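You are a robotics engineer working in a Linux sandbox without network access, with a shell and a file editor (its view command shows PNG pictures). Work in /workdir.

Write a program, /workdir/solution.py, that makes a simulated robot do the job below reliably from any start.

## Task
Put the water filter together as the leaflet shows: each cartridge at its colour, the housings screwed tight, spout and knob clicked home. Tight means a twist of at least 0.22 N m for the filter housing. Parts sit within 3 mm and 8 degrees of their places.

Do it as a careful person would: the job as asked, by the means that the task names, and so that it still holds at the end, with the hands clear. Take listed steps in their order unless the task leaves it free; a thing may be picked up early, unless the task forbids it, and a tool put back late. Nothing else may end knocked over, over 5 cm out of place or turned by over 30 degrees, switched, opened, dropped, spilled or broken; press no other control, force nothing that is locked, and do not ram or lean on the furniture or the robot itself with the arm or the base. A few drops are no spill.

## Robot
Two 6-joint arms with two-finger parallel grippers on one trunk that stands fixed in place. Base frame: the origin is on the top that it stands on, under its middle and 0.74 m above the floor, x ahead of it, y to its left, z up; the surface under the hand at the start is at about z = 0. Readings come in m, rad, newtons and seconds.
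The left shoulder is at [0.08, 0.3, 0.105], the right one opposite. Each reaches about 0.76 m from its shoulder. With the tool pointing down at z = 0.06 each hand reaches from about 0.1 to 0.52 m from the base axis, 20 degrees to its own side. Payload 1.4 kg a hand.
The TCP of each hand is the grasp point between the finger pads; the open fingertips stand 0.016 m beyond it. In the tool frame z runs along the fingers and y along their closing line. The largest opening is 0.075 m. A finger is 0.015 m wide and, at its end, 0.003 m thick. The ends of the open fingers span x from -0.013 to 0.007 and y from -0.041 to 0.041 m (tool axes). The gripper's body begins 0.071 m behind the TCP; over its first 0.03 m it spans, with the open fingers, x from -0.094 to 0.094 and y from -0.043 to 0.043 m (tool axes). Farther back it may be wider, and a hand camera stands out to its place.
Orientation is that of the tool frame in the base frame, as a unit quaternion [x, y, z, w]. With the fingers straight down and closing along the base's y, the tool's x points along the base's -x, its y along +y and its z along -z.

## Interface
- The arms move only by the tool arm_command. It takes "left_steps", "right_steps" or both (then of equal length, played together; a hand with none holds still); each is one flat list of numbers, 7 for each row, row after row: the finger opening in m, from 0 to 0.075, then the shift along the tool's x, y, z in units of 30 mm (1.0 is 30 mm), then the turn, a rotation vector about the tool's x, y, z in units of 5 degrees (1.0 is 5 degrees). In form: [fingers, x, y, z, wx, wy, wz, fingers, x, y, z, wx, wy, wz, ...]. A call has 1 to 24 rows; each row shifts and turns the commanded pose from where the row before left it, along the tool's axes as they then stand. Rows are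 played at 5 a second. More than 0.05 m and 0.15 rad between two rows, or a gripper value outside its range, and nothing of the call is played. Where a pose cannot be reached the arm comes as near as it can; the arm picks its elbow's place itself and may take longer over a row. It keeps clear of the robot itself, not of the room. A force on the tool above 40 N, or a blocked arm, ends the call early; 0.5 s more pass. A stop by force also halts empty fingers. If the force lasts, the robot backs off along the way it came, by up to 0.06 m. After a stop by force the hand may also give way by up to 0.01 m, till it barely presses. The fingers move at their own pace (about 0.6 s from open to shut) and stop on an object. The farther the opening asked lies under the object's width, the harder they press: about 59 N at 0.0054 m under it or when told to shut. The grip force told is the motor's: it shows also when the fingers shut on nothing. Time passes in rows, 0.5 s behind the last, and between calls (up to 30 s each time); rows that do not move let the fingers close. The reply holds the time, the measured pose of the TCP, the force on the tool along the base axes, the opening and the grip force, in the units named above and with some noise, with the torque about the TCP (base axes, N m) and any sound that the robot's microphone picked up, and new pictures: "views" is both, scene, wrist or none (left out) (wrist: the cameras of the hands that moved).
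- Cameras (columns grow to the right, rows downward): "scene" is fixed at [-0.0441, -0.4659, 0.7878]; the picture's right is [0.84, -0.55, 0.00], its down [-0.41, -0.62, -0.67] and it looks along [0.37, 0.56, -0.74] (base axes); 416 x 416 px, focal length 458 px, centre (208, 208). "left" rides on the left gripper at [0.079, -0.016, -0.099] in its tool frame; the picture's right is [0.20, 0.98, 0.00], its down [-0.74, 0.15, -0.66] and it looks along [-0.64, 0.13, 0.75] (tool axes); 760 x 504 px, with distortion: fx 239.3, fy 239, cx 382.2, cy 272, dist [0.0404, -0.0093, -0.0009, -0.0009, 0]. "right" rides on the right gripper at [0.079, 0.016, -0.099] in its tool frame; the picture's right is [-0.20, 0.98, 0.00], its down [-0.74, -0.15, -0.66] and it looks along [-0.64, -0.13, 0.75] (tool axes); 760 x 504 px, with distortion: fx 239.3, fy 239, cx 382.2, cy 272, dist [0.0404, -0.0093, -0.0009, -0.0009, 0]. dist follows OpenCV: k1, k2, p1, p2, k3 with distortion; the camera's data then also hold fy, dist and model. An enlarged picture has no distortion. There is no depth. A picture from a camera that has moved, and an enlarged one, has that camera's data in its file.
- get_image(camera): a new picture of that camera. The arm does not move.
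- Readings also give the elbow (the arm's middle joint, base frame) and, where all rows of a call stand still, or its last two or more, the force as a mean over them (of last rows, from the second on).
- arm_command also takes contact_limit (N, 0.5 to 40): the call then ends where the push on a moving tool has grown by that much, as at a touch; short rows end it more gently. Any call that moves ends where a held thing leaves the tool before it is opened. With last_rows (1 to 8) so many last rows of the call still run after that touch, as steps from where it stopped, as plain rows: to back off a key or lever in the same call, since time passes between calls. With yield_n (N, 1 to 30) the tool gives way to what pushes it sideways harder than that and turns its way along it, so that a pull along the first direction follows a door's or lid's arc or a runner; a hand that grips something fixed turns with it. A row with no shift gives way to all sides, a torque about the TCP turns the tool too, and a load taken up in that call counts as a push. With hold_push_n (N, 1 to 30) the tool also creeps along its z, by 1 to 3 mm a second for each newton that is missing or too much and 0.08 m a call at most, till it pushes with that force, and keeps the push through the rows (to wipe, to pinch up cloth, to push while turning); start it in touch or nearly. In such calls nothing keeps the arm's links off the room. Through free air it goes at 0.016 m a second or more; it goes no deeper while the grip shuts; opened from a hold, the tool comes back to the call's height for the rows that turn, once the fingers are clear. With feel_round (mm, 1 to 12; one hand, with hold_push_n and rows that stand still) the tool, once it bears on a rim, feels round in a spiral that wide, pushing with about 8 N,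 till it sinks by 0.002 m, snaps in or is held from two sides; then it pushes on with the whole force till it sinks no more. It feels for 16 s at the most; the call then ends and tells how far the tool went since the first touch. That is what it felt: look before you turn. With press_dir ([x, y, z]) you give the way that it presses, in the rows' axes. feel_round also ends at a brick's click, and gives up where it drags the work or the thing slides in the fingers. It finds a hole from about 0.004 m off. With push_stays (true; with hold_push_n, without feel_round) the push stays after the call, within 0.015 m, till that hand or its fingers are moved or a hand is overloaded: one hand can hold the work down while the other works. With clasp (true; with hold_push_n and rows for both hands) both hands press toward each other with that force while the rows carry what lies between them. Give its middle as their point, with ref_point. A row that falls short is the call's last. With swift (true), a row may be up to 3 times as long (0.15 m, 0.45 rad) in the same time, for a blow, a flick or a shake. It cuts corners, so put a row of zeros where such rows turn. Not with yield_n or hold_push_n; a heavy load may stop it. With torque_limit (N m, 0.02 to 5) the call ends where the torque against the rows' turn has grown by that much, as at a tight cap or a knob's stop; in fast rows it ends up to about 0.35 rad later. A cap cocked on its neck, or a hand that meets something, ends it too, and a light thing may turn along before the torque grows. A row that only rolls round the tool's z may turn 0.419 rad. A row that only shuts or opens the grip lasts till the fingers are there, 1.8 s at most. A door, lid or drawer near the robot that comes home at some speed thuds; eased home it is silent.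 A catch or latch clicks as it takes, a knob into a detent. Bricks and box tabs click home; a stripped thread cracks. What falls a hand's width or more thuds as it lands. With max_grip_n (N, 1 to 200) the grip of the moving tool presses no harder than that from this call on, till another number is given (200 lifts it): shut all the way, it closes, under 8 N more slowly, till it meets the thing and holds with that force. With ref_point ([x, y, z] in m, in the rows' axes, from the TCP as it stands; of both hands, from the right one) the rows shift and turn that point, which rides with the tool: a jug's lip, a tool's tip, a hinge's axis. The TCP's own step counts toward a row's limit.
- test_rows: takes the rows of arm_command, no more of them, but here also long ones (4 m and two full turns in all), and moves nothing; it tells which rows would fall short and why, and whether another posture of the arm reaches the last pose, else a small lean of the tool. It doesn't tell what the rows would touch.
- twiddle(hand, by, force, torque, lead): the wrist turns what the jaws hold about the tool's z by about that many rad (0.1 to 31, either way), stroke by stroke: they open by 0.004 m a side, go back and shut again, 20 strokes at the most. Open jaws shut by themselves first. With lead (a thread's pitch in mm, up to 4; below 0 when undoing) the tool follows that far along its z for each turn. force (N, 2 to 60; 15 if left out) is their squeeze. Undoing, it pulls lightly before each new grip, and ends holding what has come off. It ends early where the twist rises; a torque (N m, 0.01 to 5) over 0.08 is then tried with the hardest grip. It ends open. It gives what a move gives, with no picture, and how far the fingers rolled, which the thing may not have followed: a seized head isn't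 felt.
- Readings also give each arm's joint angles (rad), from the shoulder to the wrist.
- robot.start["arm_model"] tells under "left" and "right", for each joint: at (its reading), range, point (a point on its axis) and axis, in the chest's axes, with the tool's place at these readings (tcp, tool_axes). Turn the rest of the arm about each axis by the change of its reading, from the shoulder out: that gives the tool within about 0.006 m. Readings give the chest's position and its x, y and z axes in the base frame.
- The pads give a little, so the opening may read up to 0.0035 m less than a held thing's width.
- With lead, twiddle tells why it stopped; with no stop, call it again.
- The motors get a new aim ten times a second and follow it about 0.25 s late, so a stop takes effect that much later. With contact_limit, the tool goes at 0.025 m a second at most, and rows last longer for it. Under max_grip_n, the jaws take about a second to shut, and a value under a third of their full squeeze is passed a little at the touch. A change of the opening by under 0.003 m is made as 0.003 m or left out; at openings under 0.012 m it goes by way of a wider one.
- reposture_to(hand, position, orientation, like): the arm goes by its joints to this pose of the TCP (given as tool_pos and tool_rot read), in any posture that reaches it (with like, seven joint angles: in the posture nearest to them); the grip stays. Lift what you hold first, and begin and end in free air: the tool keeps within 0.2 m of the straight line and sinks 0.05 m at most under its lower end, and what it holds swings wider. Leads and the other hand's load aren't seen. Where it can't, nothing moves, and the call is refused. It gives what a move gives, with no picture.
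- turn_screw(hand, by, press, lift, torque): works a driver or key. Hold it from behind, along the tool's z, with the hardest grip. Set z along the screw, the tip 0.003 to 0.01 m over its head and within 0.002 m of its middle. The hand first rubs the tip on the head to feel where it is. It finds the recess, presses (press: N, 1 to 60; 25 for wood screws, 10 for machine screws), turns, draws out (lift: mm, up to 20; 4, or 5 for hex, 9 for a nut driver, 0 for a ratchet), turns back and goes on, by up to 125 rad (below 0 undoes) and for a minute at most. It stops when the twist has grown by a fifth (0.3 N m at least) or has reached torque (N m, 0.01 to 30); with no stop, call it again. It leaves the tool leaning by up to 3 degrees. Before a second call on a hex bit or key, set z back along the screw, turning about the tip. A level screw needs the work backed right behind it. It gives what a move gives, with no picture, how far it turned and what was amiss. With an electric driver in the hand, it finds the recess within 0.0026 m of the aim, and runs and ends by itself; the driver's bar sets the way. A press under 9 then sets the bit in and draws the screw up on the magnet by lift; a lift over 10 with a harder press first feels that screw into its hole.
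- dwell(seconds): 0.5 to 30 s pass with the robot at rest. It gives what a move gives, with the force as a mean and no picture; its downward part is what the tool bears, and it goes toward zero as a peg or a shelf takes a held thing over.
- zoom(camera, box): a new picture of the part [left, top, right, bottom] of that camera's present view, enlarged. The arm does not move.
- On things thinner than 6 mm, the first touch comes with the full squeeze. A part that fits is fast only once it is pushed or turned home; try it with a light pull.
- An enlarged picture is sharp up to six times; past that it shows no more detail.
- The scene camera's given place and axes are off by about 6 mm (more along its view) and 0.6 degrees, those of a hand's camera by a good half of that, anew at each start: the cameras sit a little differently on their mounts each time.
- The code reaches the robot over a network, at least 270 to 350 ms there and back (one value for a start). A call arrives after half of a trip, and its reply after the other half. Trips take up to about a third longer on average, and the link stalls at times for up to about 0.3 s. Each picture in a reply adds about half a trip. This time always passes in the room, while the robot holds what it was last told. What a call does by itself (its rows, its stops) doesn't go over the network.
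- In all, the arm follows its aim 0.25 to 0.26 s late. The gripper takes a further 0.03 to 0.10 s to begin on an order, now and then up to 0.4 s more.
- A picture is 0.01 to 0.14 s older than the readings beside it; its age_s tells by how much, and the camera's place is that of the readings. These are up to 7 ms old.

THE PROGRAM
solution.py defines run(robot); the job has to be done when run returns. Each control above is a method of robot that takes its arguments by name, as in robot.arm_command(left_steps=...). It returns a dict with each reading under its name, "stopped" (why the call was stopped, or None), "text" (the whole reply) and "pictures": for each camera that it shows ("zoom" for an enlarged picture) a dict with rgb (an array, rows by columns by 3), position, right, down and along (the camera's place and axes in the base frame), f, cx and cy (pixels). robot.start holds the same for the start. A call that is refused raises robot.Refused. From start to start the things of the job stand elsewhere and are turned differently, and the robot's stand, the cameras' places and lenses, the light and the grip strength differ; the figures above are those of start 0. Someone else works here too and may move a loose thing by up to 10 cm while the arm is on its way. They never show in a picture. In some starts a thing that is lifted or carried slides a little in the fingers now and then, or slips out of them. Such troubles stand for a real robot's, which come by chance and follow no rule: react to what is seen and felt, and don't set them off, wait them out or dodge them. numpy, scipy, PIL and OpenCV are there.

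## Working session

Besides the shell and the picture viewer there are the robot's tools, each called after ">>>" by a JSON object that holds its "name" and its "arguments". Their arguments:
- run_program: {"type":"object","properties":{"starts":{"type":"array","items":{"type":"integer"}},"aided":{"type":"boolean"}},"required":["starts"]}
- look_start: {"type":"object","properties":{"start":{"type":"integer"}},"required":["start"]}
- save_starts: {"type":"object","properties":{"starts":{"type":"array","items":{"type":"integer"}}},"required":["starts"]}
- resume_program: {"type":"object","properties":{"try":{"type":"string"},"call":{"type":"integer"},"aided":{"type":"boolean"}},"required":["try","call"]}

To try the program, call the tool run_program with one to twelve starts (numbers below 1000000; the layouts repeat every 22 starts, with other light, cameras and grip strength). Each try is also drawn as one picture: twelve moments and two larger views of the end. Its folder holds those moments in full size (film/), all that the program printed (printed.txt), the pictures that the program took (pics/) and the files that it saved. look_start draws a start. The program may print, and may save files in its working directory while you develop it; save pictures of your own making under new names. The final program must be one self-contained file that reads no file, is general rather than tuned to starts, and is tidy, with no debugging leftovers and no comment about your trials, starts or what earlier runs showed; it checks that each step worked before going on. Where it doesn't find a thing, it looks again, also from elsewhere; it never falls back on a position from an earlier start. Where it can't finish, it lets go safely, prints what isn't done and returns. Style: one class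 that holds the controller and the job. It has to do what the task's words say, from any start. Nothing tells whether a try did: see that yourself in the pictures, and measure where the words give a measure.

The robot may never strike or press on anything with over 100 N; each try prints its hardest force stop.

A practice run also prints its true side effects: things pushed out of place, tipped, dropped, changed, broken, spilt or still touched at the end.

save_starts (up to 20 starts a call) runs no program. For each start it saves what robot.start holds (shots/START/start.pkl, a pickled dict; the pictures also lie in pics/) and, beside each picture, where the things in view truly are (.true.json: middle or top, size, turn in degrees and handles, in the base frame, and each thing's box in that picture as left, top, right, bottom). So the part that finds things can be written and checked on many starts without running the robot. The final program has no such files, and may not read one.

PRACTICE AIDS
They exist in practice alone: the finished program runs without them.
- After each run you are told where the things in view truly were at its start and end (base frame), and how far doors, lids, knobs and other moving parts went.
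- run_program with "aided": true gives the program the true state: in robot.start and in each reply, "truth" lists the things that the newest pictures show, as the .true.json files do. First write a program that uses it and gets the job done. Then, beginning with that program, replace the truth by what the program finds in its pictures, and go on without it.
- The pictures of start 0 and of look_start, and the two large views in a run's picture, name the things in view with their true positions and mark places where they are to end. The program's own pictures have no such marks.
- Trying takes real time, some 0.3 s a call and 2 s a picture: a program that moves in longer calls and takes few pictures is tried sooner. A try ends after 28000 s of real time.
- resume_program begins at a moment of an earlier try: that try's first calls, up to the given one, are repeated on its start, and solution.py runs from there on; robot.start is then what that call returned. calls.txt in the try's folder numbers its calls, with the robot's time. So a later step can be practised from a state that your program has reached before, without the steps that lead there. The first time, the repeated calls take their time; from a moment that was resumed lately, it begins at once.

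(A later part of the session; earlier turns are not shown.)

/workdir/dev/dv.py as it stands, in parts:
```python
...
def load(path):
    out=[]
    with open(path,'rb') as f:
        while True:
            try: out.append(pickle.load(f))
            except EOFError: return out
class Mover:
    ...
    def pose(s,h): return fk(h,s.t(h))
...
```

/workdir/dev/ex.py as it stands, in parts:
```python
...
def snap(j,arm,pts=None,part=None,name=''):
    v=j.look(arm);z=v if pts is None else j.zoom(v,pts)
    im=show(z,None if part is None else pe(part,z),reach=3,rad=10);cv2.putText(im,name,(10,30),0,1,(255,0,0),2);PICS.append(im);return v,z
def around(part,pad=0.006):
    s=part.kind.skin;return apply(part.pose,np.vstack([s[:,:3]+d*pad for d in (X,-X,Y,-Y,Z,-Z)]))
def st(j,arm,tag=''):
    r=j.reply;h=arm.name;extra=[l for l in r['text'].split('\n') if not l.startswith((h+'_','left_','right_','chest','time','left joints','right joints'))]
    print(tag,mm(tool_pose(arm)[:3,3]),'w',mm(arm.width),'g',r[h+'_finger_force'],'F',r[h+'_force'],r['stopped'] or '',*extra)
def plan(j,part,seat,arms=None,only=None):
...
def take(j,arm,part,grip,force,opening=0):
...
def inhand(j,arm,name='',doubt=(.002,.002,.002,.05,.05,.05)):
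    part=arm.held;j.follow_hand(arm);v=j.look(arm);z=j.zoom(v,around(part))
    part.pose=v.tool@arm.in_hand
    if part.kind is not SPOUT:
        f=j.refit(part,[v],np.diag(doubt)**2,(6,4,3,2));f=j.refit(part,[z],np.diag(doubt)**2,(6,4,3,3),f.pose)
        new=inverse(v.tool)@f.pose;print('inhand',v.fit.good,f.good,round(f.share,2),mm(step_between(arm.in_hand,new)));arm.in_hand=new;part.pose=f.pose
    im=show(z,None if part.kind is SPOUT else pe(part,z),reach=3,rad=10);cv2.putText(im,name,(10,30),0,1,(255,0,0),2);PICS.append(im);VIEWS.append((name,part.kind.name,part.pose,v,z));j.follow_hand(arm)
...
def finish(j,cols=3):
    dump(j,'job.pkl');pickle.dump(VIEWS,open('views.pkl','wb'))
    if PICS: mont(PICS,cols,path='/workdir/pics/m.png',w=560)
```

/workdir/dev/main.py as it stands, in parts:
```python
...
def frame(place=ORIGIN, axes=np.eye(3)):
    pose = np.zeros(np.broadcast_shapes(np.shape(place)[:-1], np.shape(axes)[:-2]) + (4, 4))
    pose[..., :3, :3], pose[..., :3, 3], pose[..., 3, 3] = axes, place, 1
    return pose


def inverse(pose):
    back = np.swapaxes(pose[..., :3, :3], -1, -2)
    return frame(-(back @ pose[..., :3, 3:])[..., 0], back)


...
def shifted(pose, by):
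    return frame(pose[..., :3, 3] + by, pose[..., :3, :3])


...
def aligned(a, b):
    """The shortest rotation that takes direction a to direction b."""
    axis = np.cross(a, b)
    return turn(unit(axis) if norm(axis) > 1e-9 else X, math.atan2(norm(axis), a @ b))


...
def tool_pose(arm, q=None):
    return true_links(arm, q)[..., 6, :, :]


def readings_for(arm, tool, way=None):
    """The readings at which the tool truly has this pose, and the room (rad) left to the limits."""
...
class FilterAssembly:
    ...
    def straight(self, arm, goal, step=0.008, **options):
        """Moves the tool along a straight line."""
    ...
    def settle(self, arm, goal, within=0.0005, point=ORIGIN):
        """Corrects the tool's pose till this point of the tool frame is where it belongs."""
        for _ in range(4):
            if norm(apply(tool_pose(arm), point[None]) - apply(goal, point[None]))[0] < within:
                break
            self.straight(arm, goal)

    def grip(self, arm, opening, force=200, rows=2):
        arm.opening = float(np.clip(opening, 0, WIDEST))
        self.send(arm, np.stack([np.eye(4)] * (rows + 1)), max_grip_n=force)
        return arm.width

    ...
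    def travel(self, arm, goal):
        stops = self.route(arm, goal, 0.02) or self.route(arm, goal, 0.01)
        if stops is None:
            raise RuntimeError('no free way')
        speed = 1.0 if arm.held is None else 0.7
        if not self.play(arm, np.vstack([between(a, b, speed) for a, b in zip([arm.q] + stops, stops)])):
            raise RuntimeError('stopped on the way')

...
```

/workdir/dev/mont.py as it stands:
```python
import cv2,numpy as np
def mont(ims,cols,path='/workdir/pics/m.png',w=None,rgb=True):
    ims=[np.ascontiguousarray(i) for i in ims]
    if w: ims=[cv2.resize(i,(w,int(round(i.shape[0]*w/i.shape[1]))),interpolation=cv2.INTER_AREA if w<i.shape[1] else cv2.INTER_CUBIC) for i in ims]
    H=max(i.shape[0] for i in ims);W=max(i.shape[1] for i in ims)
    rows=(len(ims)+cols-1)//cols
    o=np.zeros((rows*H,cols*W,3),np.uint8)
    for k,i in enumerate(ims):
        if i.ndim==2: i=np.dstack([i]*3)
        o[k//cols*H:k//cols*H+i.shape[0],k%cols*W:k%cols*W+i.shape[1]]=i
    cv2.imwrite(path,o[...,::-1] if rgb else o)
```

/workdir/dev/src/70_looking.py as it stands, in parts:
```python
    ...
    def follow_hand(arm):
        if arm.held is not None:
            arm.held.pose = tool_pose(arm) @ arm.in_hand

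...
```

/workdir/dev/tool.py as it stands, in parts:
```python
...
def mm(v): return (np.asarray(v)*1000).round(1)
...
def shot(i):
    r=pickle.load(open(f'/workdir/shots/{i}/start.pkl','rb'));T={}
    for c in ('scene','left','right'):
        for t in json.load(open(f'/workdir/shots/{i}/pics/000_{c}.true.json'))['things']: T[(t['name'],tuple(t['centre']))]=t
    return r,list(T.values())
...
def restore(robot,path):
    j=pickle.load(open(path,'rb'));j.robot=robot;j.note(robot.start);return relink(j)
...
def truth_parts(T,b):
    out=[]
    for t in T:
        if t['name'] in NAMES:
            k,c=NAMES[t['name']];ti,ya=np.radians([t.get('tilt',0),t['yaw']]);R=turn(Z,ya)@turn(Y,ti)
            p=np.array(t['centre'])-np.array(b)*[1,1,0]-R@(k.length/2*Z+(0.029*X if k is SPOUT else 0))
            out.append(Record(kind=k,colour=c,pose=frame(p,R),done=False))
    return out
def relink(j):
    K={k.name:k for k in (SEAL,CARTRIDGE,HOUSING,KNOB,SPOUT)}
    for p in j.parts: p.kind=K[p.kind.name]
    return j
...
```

```bash
cd /workdir/dev; cat src/60_motion.py src/70_looking.py src/80_hands.py
```

```text
# ---------------------------------------------------------------- the job

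def between(a, b, speed=1.0):
    """Readings for the rows of a joint move from a to b, eased at both ends."""
    tools = links(np.linspace(a, b, 9))[:, 6]
    steps = np.array([step_between(u, v) for u, v in zip(tools, tools[1:])])
    count = int(8 * max(norm(steps[:, :3]).max() / 0.032, norm(steps[:, 3:]).max() / 0.09) / speed) + 1
    paces = np.r_[0.4, np.ones(count), 0.4] if count > 1 else np.ones(2)
    return a + np.cumsum(paces / paces.sum())[:, None] * (b - a)


def effort(a, b):
    return norm((a - b) * [1.2, 1.2, 1, 0.6, 0.5, 0.35])


class FilterAssembly:
    """Calibrates the arms on the filter base, finds the parts and fits them in the leaflet's order."""

    def __init__(self, robot):
        self.robot = robot
        self.random = np.random.default_rng(0)
        self.arms = [new_arm('left'), new_arm('right')]
        self.parts = []
        self.unsurveyed = []
        self.station = np.eye(4)
        self.scene_pose = None
        self.reply = None
        self.note(robot.start)
        for arm in self.arms:
            self.forget_aim(arm)

    # ------------------------------------------------------------ moving

    def note(self, reply):
        self.reply = reply
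        for arm in self.arms:
            told = frame(reply[f'{arm.name}_tool_pos'], Rotation.from_quat(reply[f'{arm.name}_tool_rot']).as_matrix())
            arm.q = joint_angles(inverse(arm.told_foot) @ told)[0]
            arm.width = reply[f'{arm.name}_opening']

    @staticmethod
    def forget_aim(arm):
        arm.aim, arm.slack = arm.q.copy(), np.array([-FRICTION, FRICTION])

    def send(self, arm, tools, **options):
        """Takes the commanded pose through these poses, from the first on. Tells whether all rows ran."""
        steps = inverse(tools[:-1]) @ tools[1:]
        rows = np.c_[np.full(len(steps), arm.opening), steps[:, :3, 3] / 0.03,
                     Rotation.from_matrix(steps[:, :3, :3]).as_rotvec(degrees=True) / 5]
        for batch in np.array_split(rows, math.ceil(len(rows) / 24)):
            self.note(self.robot.arm_command(views='none', **{f'{arm.name}_steps': batch.ravel().tolist()}, **options))
            if self.reply['stopped'] or 'out of reach' in self.reply['text']:
                return False
        return True

    def play(self, arm, path, pressing=False, **options):
        """Moves through these readings, aiming ahead of them by the friction of each joint."""
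        lag, way, aims = np.clip(arm.aim - arm.q, *arm.slack), arm.way, [arm.aim]
        start = arm.q
        for step, q in zip(np.diff(np.vstack([start, path]), axis=0), path):
            lag, way = np.clip(lag + 10 * step, *arm.slack), np.clip(way + step / BACKLASH, -1, 1)
            aims.append(q + lag)
        ran = self.send(arm, links(np.array(aims + aims[-1:]))[:, 6], **options)
        if not ran or not pressing and effort(arm.q, path[-1]) > 0.06:
            arm.way = np.clip(arm.way + (arm.q - start) / BACKLASH, -1, 1)
            self.forget_aim(arm)
            return False
        arm.aim = aims[-1]
        arm.way = way if len(path) > 3 else np.clip(arm.way + (arm.q - start) / BACKLASH, -1, 1)
        if not pressing:
            for side, sign in enumerate((-1, 1)):
                slid = (lag == arm.slack[side]) & (sign * (arm.q - start) > 0.0015)
                arm.slack[side, slid] = np.clip(arm.aim - arm.q, -2.5 * FRICTION, 2.5 * FRICTION)[slid]
            drift = 0.3 * arm.slack.mean(0)
            arm.aim, arm.slack = arm.aim - drift, np.sort(arm.slack - drift, axis=0)
        return True

    def straight(self, arm, goal, step=0.008, **options):
        """Moves the tool along a straight line."""
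        start = tool_pose(arm)
        whole = step_between(start, goal)
        count = int(max(norm(whole[:3]) / step, norm(whole[3:]) / 0.06)) + 1
        tools = nudged(start, whole * np.linspace(0, 1, count + 1)[1:, None])
        path, room = readings_for(arm, tools)
        for _ in range(3):
            path, room = readings_for(arm, tools, np.clip(arm.way + (path - arm.q) / BACKLASH, -1, 1))
        if room.min() < -0.1:
            raise RuntimeError('out of reach')
        return self.play(arm, np.clip(path, LOWEST + 0.015, HIGHEST - 0.015), **options)

    def settle(self, arm, goal, within=0.0005, point=ORIGIN):
        """Corrects the tool's pose till this point of the tool frame is where it belongs."""
        for _ in range(4):
            if norm(apply(tool_pose(arm), point[None]) - apply(goal, point[None]))[0] < within:
                break
            self.straight(arm, goal)

    def grip(self, arm, opening, force=200, rows=2):
        arm.opening = float(np.clip(opening, 0, WIDEST))
        self.send(arm, np.stack([np.eye(4)] * (rows + 1)), max_grip_n=force)
        return arm.width

    # ------------------------------------------------------------ finding a way

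    def fixtures(self):
        feet = [rod(a.foot[:3, 3], a.foot[:3, 3] + 0.16 * Z, 0.05) for a in self.arms]
        plates = [box(a.foot[:3, 3] - 0.01 * X, (0.038, 0.105, 0.008)) for a in self.arms]
        pole = placed(inverse(self.station), [rod(ORIGIN, 0.12 * Z, 0.055)])
        return [TABLE, BOARD, BASE] + SURROUNDINGS + FITTINGS + feet + plates + pole

    def obstacles(self, arm, apart=(), parked=False):
        """All that the arm has to keep off, without these parts and the one in its hand."""
        other = self.other(arm)
        solids = self.fixtures() + self.unsurveyed + arm_solids(other, self.rest(other) if parked else other.q)
        for part in self.parts:
            if part.pose is not None and part is not arm.held and not any(part is p for p in apart):
                solids += placed(part.pose, part.kind.solids)
        return solids

    def other(self, arm):
        return self.arms[arm is self.arms[0]]

    @staticmethod
    def clearance(arm, q, solids, balls):
        frames = true_links(arm, q)
        points = apply(frames[..., 6, :, :], balls[:, :3])
        hand = (distance(points, solids) - balls[:, 3]).min(-1)
        in_upper_arm = apply(inverse(frames[..., 1, :, :]), points)
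        own = (distance(in_upper_arm, [rod(ORIGIN, 0.28 * Z, 0.045)]) - balls[:, 3]).min(-1)
        return np.minimum.reduce([hand, own, distance(link_balls(frames)[..., 1:, :], solids).min(-1) - 0.048])

    @staticmethod
    def carried_balls(arm):
        balls = hand_balls(arm, max(arm.opening, arm.width))
        if arm.held is None:
            return balls
        skin = arm.held.kind.skin
        return np.vstack([balls, np.c_[apply(arm.in_hand, skin[:, :3]), skin[:, 3]]])

    def route(self, arm, goal, room):
        """Readings to pass on the way to the goal, keeping this much room where its ends allow."""
        solids, balls, ends = self.obstacles(arm), self.carried_balls(arm), np.array([arm.q, goal])
        at_ends, tips = self.clearance(arm, ends, solids, balls), tool_pose(arm, ends)[:, :3, 3]

        def clear(q):
            away = norm(tool_pose(arm, q)[:, None, :3, 3] - tips)
            return self.clearance(arm, q, solids, balls) > np.minimum(room, (at_ends - 0.002 + 0.1 * away).min(1))

        def joined(a, b):
            return clear(np.linspace(a, b, 3 + int(effort(a, b) / 0.04))[1:-1]).all()

        if joined(*ends):
            return [goal]
        shares, spreads = self.random.uniform(-0.1, 1.1, (500, 1)), self.random.uniform(0.05, 0.55, (500, 1))
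        vias = arm.q + shares * (goal - arm.q) + spreads * (self.random.normal(size=(500, 6)) * 0.7 - np.eye(6)[1] * 0.5)
        vias = np.clip(vias, LOWEST + 0.08, HIGHEST - 0.08)
        vias = vias[clear(vias) & (readings_for(arm, tool_pose(arm, vias))[1] > 0.04)]
        leaving, arriving = [], []
        for via in vias[np.argsort(effort(arm.q, vias) + effort(vias, goal))][:70]:
            leaves, arrives = joined(arm.q, via), joined(via, goal)
            if leaves and arrives:
                return [via, goal]
            leaving += [via] * int(leaves)
            arriving += [via] * int(arrives)
        pairs = sorted(((a, b) for a in leaving for b in arriving),
                       key=lambda p: effort(arm.q, p[0]) + effort(*p) + effort(p[1], goal))
        return next(([a, b, goal] for a, b in pairs[:120] if joined(a, b)), None)

    def travel(self, arm, goal):
        stops = self.route(arm, goal, 0.02) or self.route(arm, goal, 0.01)
        if stops is None:
            raise RuntimeError('no free way')
        speed = 1.0 if arm.held is None else 0.7
        if not self.play(arm, np.vstack([between(a, b, speed) for a, b in zip([arm.q] + stops, stops)])):
            raise RuntimeError('stopped on the way')

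    def rest(self, arm):
        """Readings with the hand raised and swung as far aside as there is room."""
        q = np.array([(swing * arm.side, -0.5, -0.25, 1.3, 0, 0) for swing in (0.7, 0.5, 0.3, 0.1, -0.1)])
        room = self.clearance(arm, q, SURROUNDINGS, hand_balls(arm, WIDEST))
        return q[np.argmax(np.minimum(room, 0.04))]

    def park(self, arm):
        if effort(arm.q, self.rest(arm)) > 0.1:
            self.travel(arm, self.rest(arm))

    # ------------------------------------------------------------ looking

    def occluders(self, apart=()):
        return [solid for part in self.parts if part.pose is not None and not any(part is p for p in apart)
                for solid in placed(part.pose, part.kind.solids)]

    def fit_camera(self, view, doubt, reaches):
        """Corrects the view's pose by the edges of the base and the board."""
        solids = self.occluders()

        def evidence(pose, reach):
            view.pose = pose
            edges = station_edges(pose[:3, 3], reach > 7)
            on_base = edges[:, 2] > 0.0101
            seen = in_sight(view, edges[:, :3], solids) & (on_base | ~hidden(pose[:3, 3], edges[:, :3], [BASE]))
            return [(view, edges[seen])]

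        prior = view.pose
        span = 3 * math.sqrt(np.diag(doubt)[3:].max()) + 3 * math.sqrt(np.diag(doubt)[:3].max())
        start = prior
        for width, step in ((3, 0.02), (1.5, 0.007)):
            if span > 4 * step:
                angles = np.arange(-min(span, 0.15), min(span, 0.15) + 1e-6, step)
                moves = start @ frame(ORIGIN, turn(grid(angles, angles, angles))) @ inverse(start)
                edges = evidence(start, 8)[0][1][::2]
                start = inverse(best_move(view, edges, moves, width)) @ start if len(edges) else start
                span = 0.029
        fit = fit_pose(start, prior, doubt, evidence, reaches, -1)
        fit.sound = fit.good >= (40 if reaches[0] > 7 else 15) and fit.share > 0.5
        view.pose = fit.pose if fit.sound else prior
        return fit

    def hand_view(self, arm, picture):
        view = new_view(picture)
        view.q = joint_angles(inverse(arm.told_foot) @ view.pose @ inverse(arm.told_mount))[0]
        view.arm, view.way, view.solids = arm, arm.way, arm_solids(self.other(arm))
        view.pose = arm.mount
        mask_hand(view, np.eye(4), arm.width)
        view.pose = camera_model(arm, view.q, view.way, True)[0]
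        return view

    def look(self, arm):
        """A picture of the arm's camera. Where it shows the base, it improves the arm's calibration."""
        view = self.hand_view(arm, self.robot.get_image(camera=arm.name)['pictures'][arm.name])
        self.follow_hand(arm)
        view.pose, by_error, by_joint = camera_model(arm, view.q, view.way)
        doubt = by_error @ arm.doubt @ by_error.T + 2 * model_scatter(by_joint)
        view.fit = self.fit_camera(view, doubt, (12, 12, 8, 5, 3, 2, 2) if len(arm.sightings) < 5 else (7, 5, 3, 2, 2))
        if view.fit.sound:
            arm.sightings.append(Record(q=view.q, way=view.way, pose=view.pose, weight=view.fit.weight, pull=view.fit.pull))
            calibrate(arm)
        view.tool = view.pose @ inverse(nudged(arm.mount, arm.errors[36:]))
        self.follow_hand(arm)
        return view

    @staticmethod
    def follow_hand(arm):
        if arm.held is not None:
            arm.held.pose = tool_pose(arm) @ arm.in_hand

    def zoom(self, view, points):
        """An enlarged picture of these points, from the camera and the place that the view was taken from."""
        size = np.array(view.free.shape[::-1])
        pixels = np.clip(project(view, points), 0, size)
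        half = size / 2 * np.clip(np.max((np.ptp(pixels, axis=0) + 16) / size), 1 / 5, 1)
        middle = np.clip((pixels.min(0) + pixels.max(0)) / 2, half, size - half)
        corners = np.r_[np.ceil(middle - half), np.floor(middle + half)].astype(int).tolist()
        camera = 'scene' if view.arm is None else view.arm.name
        close = new_view(self.robot.zoom(camera=camera, box=corners)['pictures']['zoom'])
        close.arm, close.solids = view.arm, view.solids
        if view.arm is not None:
            close.pose, close.tool = view.arm.mount, view.tool
            mask_hand(close, np.eye(4), view.arm.width)
        close.pose = view.pose
        return close

    def look_scene(self):
        view = new_view(self.robot.get_image(camera='scene')['pictures']['scene'])
        view.pose = view.pose if self.scene_pose is None else self.scene_pose
        view.solids = arm_solids(self.arms[0]) + arm_solids(self.arms[1])
        return view

    def find_station(self):
        """Finds the filter base in the scene picture; from then on places count from it."""
        view = self.look_scene()
        told = view.pose
        edges = station_edges(told[:3, 3] - 0.3 * X)[::4]
        spots = grid(np.arange(0.12, 0.5, 0.006), np.arange(-0.3, 0.36, 0.006), [0], np.arange(-0.3, 0.31, 0.05))
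        station = best_move(view, edges, frame(spots[:, :3], turn(Z, spots[:, 3])), 2.5)
        view.pose, view.solids = inverse(station) @ told, placed(inverse(station), view.solids)
        doubt = np.diag([0.015] * 3 + [0.008, 0.008, 0.02]) ** 2
        view.pose = self.fit_camera(view, doubt, (8, 6, 4, 3)).pose
        slide = best_move(view, station_edges(view.pose[:3, 3]), frame(np.arange(-0.2, 0.2, 0.002)[:, None] * Y), 1.5)
        view.pose, view.solids = inverse(slide) @ view.pose, placed(inverse(slide), view.solids)
        fit = self.fit_camera(view, doubt / 4, (5, 4, 3, 2, 2))
        if not fit.sound:
            return False
        level = told @ inverse(view.pose)
        self.station = frame(level[:3, 3] * [1, 1, 0], turn(Z, math.atan2(level[1, 0], level[0, 0])))
        self.scene_pose = view.pose
        for arm in self.arms:
            arm.foot = inverse(self.station) @ arm.told_foot
        return True

    def vantages(self, arm, target, ranges):
        """Free readings from which the hand's camera sees the target, at a distance within the ranges."""
        count, draw = 2500, self.random.uniform
        toward = target - arm.foot[:3, 3]
        axes = tool_axes(math.atan2(toward[1], toward[0]) + draw(-0.9, 0.9, count), draw(-0.1, 1.0, count))
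        tools = frame(ORIGIN, axes @ turn(Z, draw(-1.4, 1.4, count)))
        gaze = unit(np.c_[draw(-0.4, 0.4, count), draw(-0.75, -0.35, count), np.ones(count)])
        seen_at = apply(tools @ arm.mount, (gaze * draw(*ranges, (count, 1)))[:, None])[:, 0]
        q, room = readings_for(arm, shifted(tools, target - seen_at))
        q = q[(room > 0.12) & (abs(q[:, 0]) < 1.5)][:300]
        return q[self.clearance(arm, q, self.obstacles(arm), self.carried_balls(arm)) > 0.025]

    def calibrate_arm(self, arm):
        """Looks at the base from postures that tell the most about the arm. Gives the views."""
        marks = grid((-0.05, 0.05), np.linspace(-0.165, 0.165, 5), [BASE_TOP])
        q = self.vantages(arm, BASE.pose[:3, 3] + 0.03 * arm.side * Y, (0.24, 0.48))
        local = apply(inverse(tool_pose(arm, q) @ arm.mount), marks)
        x, y = (local[..., i] / np.maximum(local[..., 2], 1e-3) for i in (0, 1))
        worth = np.mean(((abs(x) < 1.3) & (y > -1.0) & (y < -0.2)) * np.minimum(1, 0.3 / norm(local)), 1)
        views, left = [], list(range(len(q)))
        while left and len(arm.sightings) < 7 and len(views) < 14:
            gains = []
            for i in left:
                by_error = camera_model(arm, q[i], np.sign(q[i] - arm.q))[1] / np.array([0.001] * 3 + [0.003] * 3)[:, None]
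                news = np.linalg.slogdet(np.eye(6) + by_error @ arm.doubt @ by_error.T)[1]
                gains.append((news if arm.sightings else 0) + 8 * worth[i] - 0.5 * effort(arm.q, q[i]))
            self.travel(arm, q[left.pop(int(np.argmax(gains)))])
            views.append(self.look(arm))
            if len(views) == 1:
                arm.mount = fit_mount(arm, views).pose
                calibrate(arm)
        mount = fit_mount(arm, views)
        if len(arm.sightings) < 5 or mount.share < 0.7:
            raise RuntimeError(f'the {arm.name} camera could not be calibrated')
        arm.mount = mount.pose
        calibrate(arm)
        return views

    def prepare(self):
        found = self.find_station()
        for arm in self.arms:
            arm.opening = WIDEST
            self.play(arm, between(arm.q, arm.q + [0, -0.3, 0, -0.1, 0, 0], 0.7))
            self.play(arm, between(arm.q, self.rest(arm) * [found, 1, 1, 1, 1, 1]))
        if not (found or self.find_station()):
            raise RuntimeError('the filter base is not in sight')
        self.unsurveyed = [box((0.05, 0, 0.085), (0.25, 0.6, 0.085))]
        views = []
        for arm in self.arms:
            views += self.calibrate_arm(arm)
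            self.park(arm)
        return views

    def refit(self, part, views, doubt, reaches, start=None):
        """Lays the part's edges on the views, starting from its believed pose."""
        solids = self.occluders([part]) + [BASE]

        def evidence(pose, _):
            found = []
            for view in views:
                edges = moved(pose, part_edges(part, apply(inverse(pose), view.pose[None, :3, 3])[0]))
                found.append((view, edges[in_sight(view, edges[:, :3], solids)]))
            return found

        return fit_pose(part.pose if start is None else start, part.pose, doubt, evidence, reaches)

    # ------------------------------------------------------------ planning a carry

    @staticmethod
    def grips(kind):
        """The tool's poses in the part's frame, for each grip and each of 24 ways round the part."""
        table = grid(kind.heights, np.radians(kind.tilts))
        tools = frame(table[:, :1] * Z, tool_axes(0, table[:, 1])) @ frame((-0.001, 0, -kind.pinch))
        return frame(ORIGIN, turn(Z, np.arange(24) * math.tau / 24)) @ tools[:, None], table

    def merit(self, arm, poses, solids, opening):
        """How well the tool gets through each row of poses: 0 to 1, below 0 if it cannot."""
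        q, room = readings_for(arm, poses)
        room = np.minimum(room, 1.7 - abs(q[..., 0])).min(-1)
        merit = np.full(room.shape, -1.0)
        able = room > 0.05
        if able.any():
            gap = self.clearance(arm, q[able], solids, hand_balls(arm, opening)).min(-1)
            strain = np.mean(q[able][..., 4] ** 2 + 0.3 * q[able][..., 5] ** 2, -1)
            fair = 0.5 * np.minimum(room[able] / 0.2, 1) + 0.5 * np.minimum(gap / 0.012, 1)
            merit[able] = np.where(gap > 0.0012, fair / (1 + 0.15 * strain), -1)
        return merit

    @staticmethod
    def backed(tool, by=0.055):
        return tool @ frame(-by * Z)

    def taking_merit(self, arm, part, pose, grips):
        tools = pose @ grips
        poses = np.stack([tools, self.backed(tools, 0.02), self.backed(tools), shifted(tools, 0.03 * Z)], -3)
        solids = self.obstacles(arm, [part], parked=True) + placed(pose, part.kind.solids)
        return self.merit(arm, poses, solids, min(2 * part.kind.radius + 0.018, WIDEST))

    def putting_merit(self, arm, part, pose, rise, grips):
        tools = pose @ grips
        poses = np.stack([shifted(tools, share * (rise + 0.012) * Z) for share in (0, 0.3, 0.6, 1)]
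                         + [self.backed(tools, 0.02), self.backed(tools, 0.045)], -3)
        solids = self.obstacles(arm, [part], parked=True) + placed(pose, part.kind.solids)
        return self.merit(arm, poses, solids, 2 * part.kind.radius + 0.012)
```

```bash
cd /workdir/dev; cat tool.py ex.py ed.py build.py; cat ../solution.py
```

```text
"""development helpers"""
import sys,pickle,time,json,copy,glob,os
sys.path.insert(0,'/workdir/dev')
from main import *
from dv import Log,load
from mont import mont
np.set_printoptions(precision=4,suppress=True,linewidth=170)
def mm(v): return (np.asarray(v)*1000).round(1)
def show(view,edges=None,k=1,col=(255,0,255),im=None,reach=None,rad=8):
    if im is None:
        im=np.clip(view.image,0,255).astype(np.uint8).copy()
        im=cv2.resize(im,None,fx=k,fy=k,interpolation=cv2.INTER_CUBIC)
        fr=cv2.resize(view.free,None,fx=k,fy=k,interpolation=cv2.INTER_NEAREST)
        cv2.drawContours(im,cv2.findContours(fr,cv2.RETR_LIST,cv2.CHAIN_APPROX_SIMPLE)[0],-1,(255,160,0),1)
    if edges is not None and len(edges):
        good=np.zeros(len(edges),bool)
        if reach: off,_,f=trace(view,edges,reach);good=f&(abs(off)<reach/2)
        for p,g in zip(project(view,edges[:,:3]),good):
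            if abs(p).max()<3000: cv2.circle(im,tuple(np.rint(((p+.5)*k-.5)*8).astype(int)),rad,(0,255,0) if g else col,-1,cv2.LINE_AA,3)
    return im
class Replay:
    """answers with a given start and pictures"""
    Refused=KeyError
    def __init__(s,start): s.start=start
    def get_image(s,camera): return s.start
def shot(i):
    r=pickle.load(open(f'/workdir/shots/{i}/start.pkl','rb'));T={}
    for c in ('scene','left','right'):
        for t in json.load(open(f'/workdir/shots/{i}/pics/000_{c}.true.json'))['things']: T[(t['name'],tuple(t['centre']))]=t
    return r,list(T.values())
def dump(job,path):
    r=job.robot;job.robot=None
    try: pickle.dump(job,open(path,'wb'))
    finally: job.robot=r
def restore(robot,path):
    j=pickle.load(open(path,'rb'));j.robot=robot;j.note(robot.start);return relink(j)
def plate(v,o,ex,ey,ur,vr,res,step=5,gain=1.0):
    """rectified picture, u to the right and v up, in mm from o, with a grid"""
    us=np.arange(ur[0],ur[1],res);vs=np.arange(vr[1],vr[0],-res)
    P=np.asarray(o)+(us[None,:,None]*ex+vs[:,None,None]*ey)/1000
    im=np.clip(sample(v.image,project(v,P))*gain,0,255).astype(np.uint8).copy();ov=im.copy()
    for u in range(int(math.ceil(ur[0]/step))*step,int(ur[1]),step):
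        x=int(round((u-ur[0])/res));cv2.line(ov,(x,0),(x,im.shape[0]),(255,0,0) if u%(2*step)==0 else (255,255,0),1)
    for w in range(int(math.ceil(vr[0]/step))*step,int(vr[1]),step):
        y=int(round((vr[1]-w)/res));cv2.line(ov,(0,y),(im.shape[1],y),(255,0,0) if w%(2*step)==0 else (255,255,0),1)
    im=cv2.addWeighted(im,.7,ov,.3,0)
    for u in range(int(math.ceil(ur[0]/step/2))*step*2,int(ur[1]),2*step): cv2.putText(im,str(u),(int((u-ur[0])/res)+2,12),0,.4,(255,0,255),1)
    for w in range(int(math.ceil(vr[0]/step/2))*step*2,int(vr[1]),2*step): cv2.putText(im,str(w),(2,int((vr[1]-w)/res)-2),0,.4,(255,0,255),1)
    return im
def side(v,c,ur,vr,res,**k):
    e=unit((v.pose[:3,3]-c)*[1,1,0]);return plate(v,np.array(c)*[1,1,0],np.cross(Z,e),Z,ur,vr,res,**k)
NAMES={'housing seal':(SEAL,'black'),'sediment cartridge':(CARTRIDGE,'yellow'),'carbon cartridge':(CARTRIDGE,'black'),'ceramic cartridge':(CARTRIDGE,'red'),'filter housing':(HOUSING,'blue'),'flow knob':(KNOB,'teal'),'filter spout':(SPOUT,None)}
def truth_parts(T,b):
    out=[]
    for t in T:
        if t['name'] in NAMES:
            k,c=NAMES[t['name']];ti,ya=np.radians([t.get('tilt',0),t['yaw']]);R=turn(Z,ya)@turn(Y,ti)
            p=np.array(t['centre'])-np.array(b)*[1,1,0]-R@(k.length/2*Z+(0.029*X if k is SPOUT else 0))
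            out.append(Record(kind=k,colour=c,pose=frame(p,R),done=False))
    return out
def relink(j):
    K={k.name:k for k in (SEAL,CARTRIDGE,HOUSING,KNOB,SPOUT)}
    for p in j.parts: p.kind=K[p.kind.name]
    return j
def pe(part,v,pose=None):
    pose=part.pose if pose is None else pose
    return moved(pose,part_edges(part,apply(inverse(pose),v.pose[None,:3,3])[0]))
from tool import *
PICS=[]
def snap(j,arm,pts=None,part=None,name=''):
    v=j.look(arm);z=v if pts is None else j.zoom(v,pts)
    im=show(z,None if part is None else pe(part,z),reach=3,rad=10);cv2.putText(im,name,(10,30),0,1,(255,0,0),2);PICS.append(im);return v,z
def around(part,pad=0.006):
    s=part.kind.skin;return apply(part.pose,np.vstack([s[:,:3]+d*pad for d in (X,-X,Y,-Y,Z,-Z)]))
def st(j,arm,tag=''):
    r=j.reply;h=arm.name;extra=[l for l in r['text'].split('\n') if not l.startswith((h+'_','left_','right_','chest','time','left joints','right joints'))]
    print(tag,mm(tool_pose(arm)[:3,3]),'w',mm(arm.width),'g',r[h+'_finger_force'],'F',r[h+'_force'],r['stopped'] or '',*extra)
def plan(j,part,seat,arms=None,only=None):
    g,t=j.grips(part.kind);best=(-9,)
    for a in arms or j.arms:
        tk=j.taking_merit(a,part,part.pose,g);pt=j.putting_merit(a,part,seat,part.kind.rise,g)
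        if part.kind is SPOUT: tk=pt=np.minimum(tk,pt)
        sc=np.minimum(tk.max(1),pt.max(1))
        if only is not None: sc=np.where(only(t[:,0],np.degrees(t[:,1])),sc,-5)
        i=sc.argmax()
        if sc[i]>best[0]: best=(sc[i],a,g[i,tk[i].argmax()],g[i,pt[i].argmax()],t[i])
    print('plan',best[0].round(2),best[1].name,best[4]);assert best[0]>0
    return best[1:4]
def take(j,arm,part,grip,force,opening=0):
    j.park(j.other(arm));arm.opening=min(2*part.kind.radius+0.018,WIDEST)
    j.travel(arm,readings_for(arm,j.backed(part.pose@grip))[0])
    v=j.look(arm)
    if part.kind is not SPOUT:
        f=j.refit(part,[v],np.diag([.01,.01,.001,.005,.005,.005])**2,(6,4,3,2));print('refit',v.fit.good,f.good,round(f.share,2),mm(step_between(part.pose,f.pose)));part.pose=f.pose
    tool=part.pose@grip
    j.straight(arm,j.backed(tool,0.02));j.straight(arm,tool,0.005);print('err',mm(step_between(tool,tool_pose(arm))),end=' ');j.settle(arm,tool);print(mm(step_between(tool,tool_pose(arm))))
    j.grip(arm,opening,force,8);st(j,arm,'shut')
    arm.in_hand=inverse(tool_pose(arm))@part.pose;arm.in_hand[1,3]-=apply(arm.in_hand,grip[None,2,3]*Z)[0,1]*0+ (arm.in_hand@frame(grip@np.array([.001,0,part.kind.pinch,1]))[:3,3] if 0 else arm.in_hand@grip@np.array([.001,0,part.kind.pinch,1]))[1];arm.held=part
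    j.straight(arm,shifted(tool_pose(arm),0.03*Z),0.006);st(j,arm,'lift')
def inhand(j,arm,name='',doubt=(.002,.002,.002,.05,.05,.05)):
    part=arm.held;j.follow_hand(arm);v=j.look(arm);z=j.zoom(v,around(part))
    part.pose=v.tool@arm.in_hand
    if part.kind is not SPOUT:
        f=j.refit(part,[v],np.diag(doubt)**2,(6,4,3,2));f=j.refit(part,[z],np.diag(doubt)**2,(6,4,3,3),f.pose)
        new=inverse(v.tool)@f.pose;print('inhand',v.fit.good,f.good,round(f.share,2),mm(step_between(arm.in_hand,new)));arm.in_hand=new;part.pose=f.pose
    im=show(z,None if part.kind is SPOUT else pe(part,z),reach=3,rad=10);cv2.putText(im,name,(10,30),0,1,(255,0,0),2);PICS.append(im);VIEWS.append((name,part.kind.name,part.pose,v,z));j.follow_hand(arm)
VIEWS=[]
def finish(j,cols=3):
    dump(j,'job.pkl');pickle.dump(VIEWS,open('views.pkl','wb'))
    if PICS: mont(PICS,cols,path='/workdir/pics/m.png',w=560)
import glob
def sub(old,new,count=1):
    hits=[f for f in glob.glob('/workdir/dev/src/*.py') if old in open(f).read()]
    assert len(hits)==1,(len(hits),old[:80])
    s=open(hits[0]).read();assert count==0 or s.count(old)==count,(s.count(old),old[:80]);open(hits[0],'w').write(s.replace(old,new))
def func(name,new):
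    """replace a whole function or method"""
    import re
    for f in glob.glob('/workdir/dev/src/*.py'):
        s=open(f).read();m=re.search(r'^( *)(@staticmethod\n *)?def '+name+r'\(',s,re.M)
        if m:
            ind=len(m.group(1));lines=s[m.start():].split('\n');i=2 if m.group(2) else 1
            while i<len(lines) and (not lines[i].strip() or len(lines[i])-len(lines[i].lstrip())>ind): i+=1
            while not lines[i-1].strip(): i-=1
            rest='\n'.join(lines[i:])
            open(f,'w').write(s[:m.start()]+(new.strip('\n')+'\n'+rest if new.strip() else rest.lstrip('\n')));return
    raise KeyError(name)
import atexit;atexit.register(lambda:exec(open('/workdir/dev/build.py').read()))
import glob
open('/workdir/dev/main.py','w').write(''.join(open(f).read() for f in sorted(glob.glob('/workdir/dev/src/*.py'))).rstrip('\n')+'\n')
import sys; sys.path.insert(0,'/workdir/dev')
from ex import *
def run(robot):
    robot=Log(robot);j=restore(robot,'/workdir/runs/010_start8/job.pkl');L,R=j.arms
    j.parts=truth_parts(shot(8)[1],[.28,.095,0]);j.unsurveyed=[]
    try:
        part=j.parts[0];seat=frame(NECKS[0])
        arm,g,g2=plan(j,part,seat,only=lambda h,t:t==0)
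        take(j,arm,part,g,2)
        inhand(j,arm,'2N')
        for f in (4,8):
            j.grip(arm,0,f,8);st(j,arm,f);snap(j,arm,around(part),part,str(f))
    finally: finish(j)
```

```bash
cd /workdir && cat > solution.py <<'E'
import sys; sys.path.insert(0,'/workdir/dev')
from ex import *
def run(robot):
    robot=Log(robot);j=restore(robot,'/workdir/runs/010_start8/job.pkl');L,R=j.arms
    j.parts=truth_parts(shot(8)[1],[.28,.095,0]);j.unsurveyed=[]
    try:
        part=j.parts[0];seat=frame(NECKS[0]+0.006*Z)
        arm,g,g2=plan(j,part,seat,only=lambda h,t:t==0)
        take(j,arm,part,g,2)
        inhand(j,arm,'2N')
        for f in (4,8):
            j.grip(arm,0,f,8);st(j,arm,f);snap(j,arm,around(part),part,str(f))
    finally: finish(j)
E
cd dev; cat > /tmp/p.py <<'E'
import sys; sys.path.insert(0,'/workdir/dev')
from ex import *
j=relink(pickle.load(open('/workdir/runs/010_start8/job.pkl','rb')))
j.parts=truth_parts(shot(8)[1],[.28,.095,0]);j.unsurveyed=[]
for p in j.parts: print(p.kind.name,p.colour,mm(p.pose[:3,3]))
part=j.parts[0];seat=frame(NECKS[0]+0.006*Z)
plan(j,part,seat,only=lambda h,t:t==0)
E
python3 /tmp/p.py
```

```text
seal black [135. 195.  19.]
cartridge yellow [-64. 234.  10.]
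seal black [135. 103.  19.]
cartridge black [ 62. 301.  10.]
seal black [135.  11.  19.]
cartridge red [-61. 333.  10.]
housing blue [ -35. -225.   10.]
housing blue [ -35. -315.   10.]
housing blue [  60. -270.   10.]
spout None [ 150.  -158.7   12.7]
knob teal [221. -26.  10.]
plan 0.58 left [0.002 0.   ]
```

>>> {"name": "resume_program", "arguments": {"try": "010_start8", "call": 36}}

```text
start 8: the program ran to its end; ended at 135 s after 18 calls; force stops 0; side effects: none; picture: runs/013_start8/film.png
truly, at the start (base frame, m): housing seal middle [0.415, 0.29, 0.021], turned -90.0 degrees; sediment cartridge middle [0.216, 0.329, 0.055], turned 89.0 degrees; housing seal middle [0.415, 0.198, 0.021], turned -90.0 degrees; carbon cartridge middle [0.342, 0.396, 0.055], turned 93.0 degrees; housing seal middle [0.415, 0.106, 0.021], turned -90.0 degrees; ceramic cartridge middle [0.219, 0.428, 0.055], turned 101.0 degrees; filter housing middle [0.245, -0.13, 0.066], turned -90.0 degrees; filter housing middle [0.245, -0.22, 0.066], turned -90.0 degrees; filter housing middle [0.34, -0.175, 0.066], turned -90.0 degrees; filter spout middle [0.43, -0.098, 0.087], turned -90.0 degrees; flow knob middle [0.501, 0.069, 0.021], turned 6.0 degrees; grey filter board middle [0.355, 0.095, 0.014], turned -90.0 degrees; water filter base middle [0.28, 0.095, 0.046], turned -90.0 degrees; leaflet middle [0.643, 0.167, 0.133], turned -87.0 degrees
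truly, at the end (base frame, m): housing seal middle [0.415, 0.29, 0.021], turned -82.0 degrees; sediment cartridge middle [0.216, 0.329, 0.055], turned 89.0 degrees; housing seal middle [0.415, 0.198, 0.021], turned -90.0 degrees; carbon cartridge middle [0.342, 0.396, 0.055], turned 93.0 degrees; housing seal middle [0.415, 0.106, 0.021], turned -90.0 degrees; ceramic cartridge middle [0.219, 0.428, 0.055], turned 100.0 degrees; filter housing middle [0.245, -0.13, 0.066], turned -90.0 degrees; filter housing middle [0.34, -0.175, 0.066], turned -90.0 degrees; filter spout middle [0.43, -0.099, 0.087], turned -90.0 degrees; flow knob middle [0.501, 0.069, 0.021], turned 6.0 degrees; grey filter board middle [0.355, 0.095, 0.014], turned -90.0 degrees; water filter base middle [0.28, 0.095, 0.046], turned -90.0 degrees; leaflet middle [0.643, 0.167, 0.133], turned -87.0 degrees
plan 0.58 left [0.002 0.   ]
refit 31 36 0.58 [-0.2  0.  -1.5 -0.7  1.1  0. ]
err [ 1.5 -1.7  1.3 -3.3 -4.7 -4.9] [-0.5 -0.2 -0.5 -2.5  1.3 -1. ]
shut [135.1 195.1  29.1] w 32.1 g 5.3 F [-0.3, 0.4, 2.1] 
lift [135.4 196.4  55.9] w 31.5 g 2.1 F [-1.4, -0.4, -2.7] 
inhand 25 6 0.13 [ 1.8  0.3  2.9 25.2 41.6  0.3]
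4 [136.3 195.3  55.9] w 31.0 g 1.8 F [1.0, 0.1, -2.0] 
8 [135.8 195.4  57.4] w 0.0 g 45.0 F [-2.5, 0.2, 0.1] stopped in row 6 (left hand): the held thing left the tool; the commanded pose is now the measured one stopped in row 6 (left hand): the held thing left the tool; the commanded pose is now the measured one
```

View /workdir/pics/m.png

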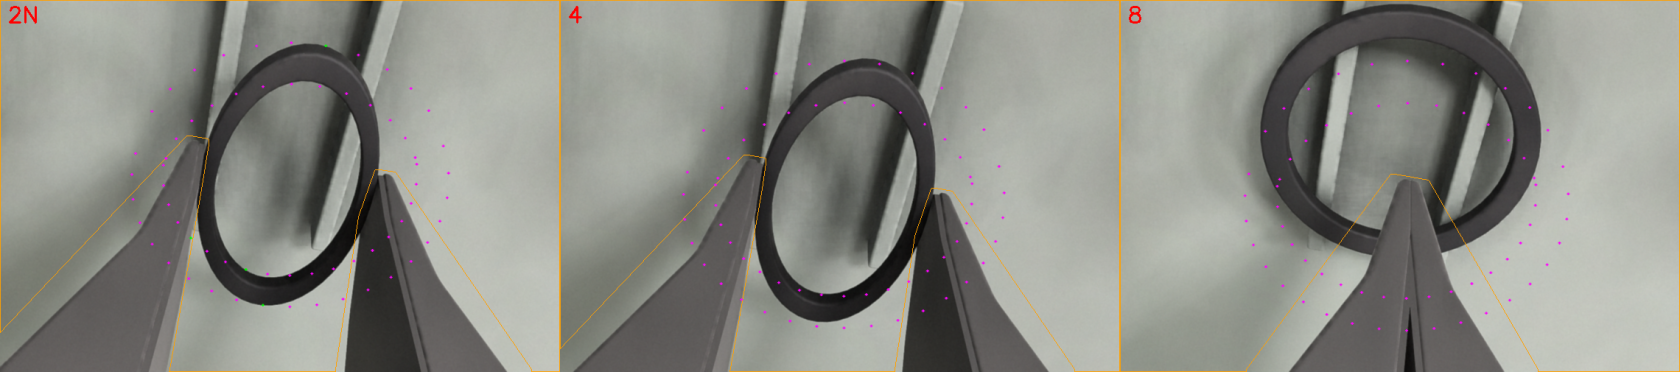

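```bash
cd /workdir; cat runs/013_start8/calls.txt | tail -20 | cut -c1-200; ls runs/013_start8/pics
```

```text
35 100.1 s arm_command
36 103.8 s arm_command
37 108.4 s arm_command
38 108.7 s get_image
39 111.2 s arm_command
40 113.3 s arm_command
41 114.5 s arm_command
42 115.8 s arm_command
43 117.0 s arm_command
44 118.2 s arm_command
45 123.4 s arm_command
46 125.6 s arm_command
47 126.0 s get_image
48 126.6 s zoom
49 129.4 s arm_command
50 129.7 s get_image
51 130.4 s zoom
52 133.7 s arm_command
53 134.0 s get_image
54 134.7 s zoom
056_left.json
056_left.png
067_left.json
067_left.png
068_zoom.json
068_zoom.png
070_left.json
070_left.png
071_zoom.json
071_zoom.png
074_left.json
074_left.png
075_zoom.json
075_zoom.png
```

```bash
cd /workdir && cat > solution.py <<'E'
import sys; sys.path.insert(0,'/workdir/dev')
from ex import *
def run(robot):
    robot=Log(robot);j=restore(robot,'/workdir/runs/010_start8/job.pkl');L,R=j.arms
    j.parts=truth_parts(shot(8)[1],[.28,.095,0]);j.unsurveyed=[]
    try:
        part=j.parts[0];seat=frame(NECKS[0]+0.006*Z)
        arm,g,g2=plan(j,part,seat,only=lambda h,t:t==0)
        take(j,arm,part,g,200,0.052)
        inhand(j,arm,'52')
        j.travel(arm,readings_for(arm,shifted(seat@g2,0.045*Z))[0]);st(j,arm,'over')
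        inhand(j,arm,'over')
        def to(h):
            p=part.pose.copy();goal=frame(NECKS[0]+h*Z,aligned(p[:3,2],Z)@p[:3,:3])@inverse(arm.in_hand)
            j.straight(arm,goal,0.004);j.settle(arm,goal);j.follow_hand(arm);st(j,arm,h)
        to(0.02);inhand(j,arm,'20')
        to(0.012);snap(j,arm,around(part),part,'12')
        j.grip(arm,0.062,200,3);arm.held=None;part.pose=frame(NECKS[0]);snap(j,arm,around(part,.02),part,'open')
        j.straight(arm,shifted(tool_pose(arm),0.05*Z));snap(j,arm,around(part,.02),part,'up')
    finally: finish(j)
E
```

```text
(no output)
```

>>> {"name": "resume_program", "arguments": {"try": "010_start8", "call": 36}}

```text
start 8: the program ran to its end; ended at 152 s after 34 calls; force stops 0; side effects: none; picture: runs/014_start8/film.png
truly, at the start (base frame, m): housing seal middle [0.415, 0.29, 0.021], turned -90.0 degrees; sediment cartridge middle [0.216, 0.329, 0.055], turned 89.0 degrees; housing seal middle [0.415, 0.198, 0.021], turned -90.0 degrees; carbon cartridge middle [0.342, 0.396, 0.055], turned 93.0 degrees; housing seal middle [0.415, 0.106, 0.021], turned -90.0 degrees; ceramic cartridge middle [0.219, 0.428, 0.055], turned 101.0 degrees; filter housing middle [0.245, -0.13, 0.066], turned -90.0 degrees; filter housing middle [0.245, -0.22, 0.066], turned -90.0 degrees; filter housing middle [0.34, -0.175, 0.066], turned -90.0 degrees; filter spout middle [0.43, -0.098, 0.087], turned -90.0 degrees; flow knob middle [0.501, 0.069, 0.021], turned 6.0 degrees; grey filter board middle [0.355, 0.095, 0.014], turned -90.0 degrees; water filter base middle [0.28, 0.095, 0.046], turned -90.0 degrees; leaflet middle [0.643, 0.167, 0.133], turned -87.0 degrees
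truly, at the end (base frame, m): housing seal middle [0.416, 0.289, 0.021], turned -90.0 degrees; sediment cartridge middle [0.216, 0.329, 0.055], turned 89.0 degrees; housing seal middle [0.415, 0.198, 0.021], turned -90.0 degrees; carbon cartridge middle [0.342, 0.396, 0.055], turned 93.0 degrees; housing seal middle [0.415, 0.106, 0.021], turned -90.0 degrees; ceramic cartridge middle [0.219, 0.428, 0.055], turned 100.0 degrees; filter housing middle [0.245, -0.13, 0.066], turned -90.0 degrees; filter housing middle [0.34, -0.175, 0.066], turned -90.0 degrees; filter spout middle [0.43, -0.099, 0.087], turned -90.0 degrees; flow knob middle [0.501, 0.069, 0.021], turned 6.0 degrees; water filter base middle [0.28, 0.095, 0.046], turned -90.0 degrees; grey filter board middle [0.355, 0.095, 0.014], turned -90.0 degrees; leaflet middle [0.643, 0.167, 0.133], turned -87.0 degrees
plan 0.58 left [0.002 0.   ]
refit 30 36 0.58 [-0.2  0.1 -1.5 -0.6  1.2  0. ]
err [-0.4 -0.6  0.6 -3.6 -1.1 -1. ] [ 0.6 -1.   1.  -3.5 -2.4  3. ]
shut [136.4 194.1  30.5] w 52.2 g 1.7 F [2.7, 1.0, -0.3] 
lift [136.7 195.   59.5] w 52.1 g 0.0 F [-1.0, 0.4, -1.7] 
inhand 23 2 0.04 [-0.5  1.2 -0.4 10.   4.9 -0. ]
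over [  1.1 120.7 110.2] w 52.1 g 0.1 F [1.8, -0.2, 0.2] 
inhand 206 3 0.05 [-1.8 -1.9 -1.2 18.4 -0.5  0.1]
0.02 [ -0.9 120.5  77. ] w 52.1 g 0.1 F [-0.5, 0.2, -1.4] 
inhand 185 3 0.05 [ -2.1  -0.5  -1.7  19.8 -19.6  -0.6]
0.012 [ -1.5 122.7  67.1] w 52.1 g 0.1 F [-0.7, 1.4, -1.1]
```

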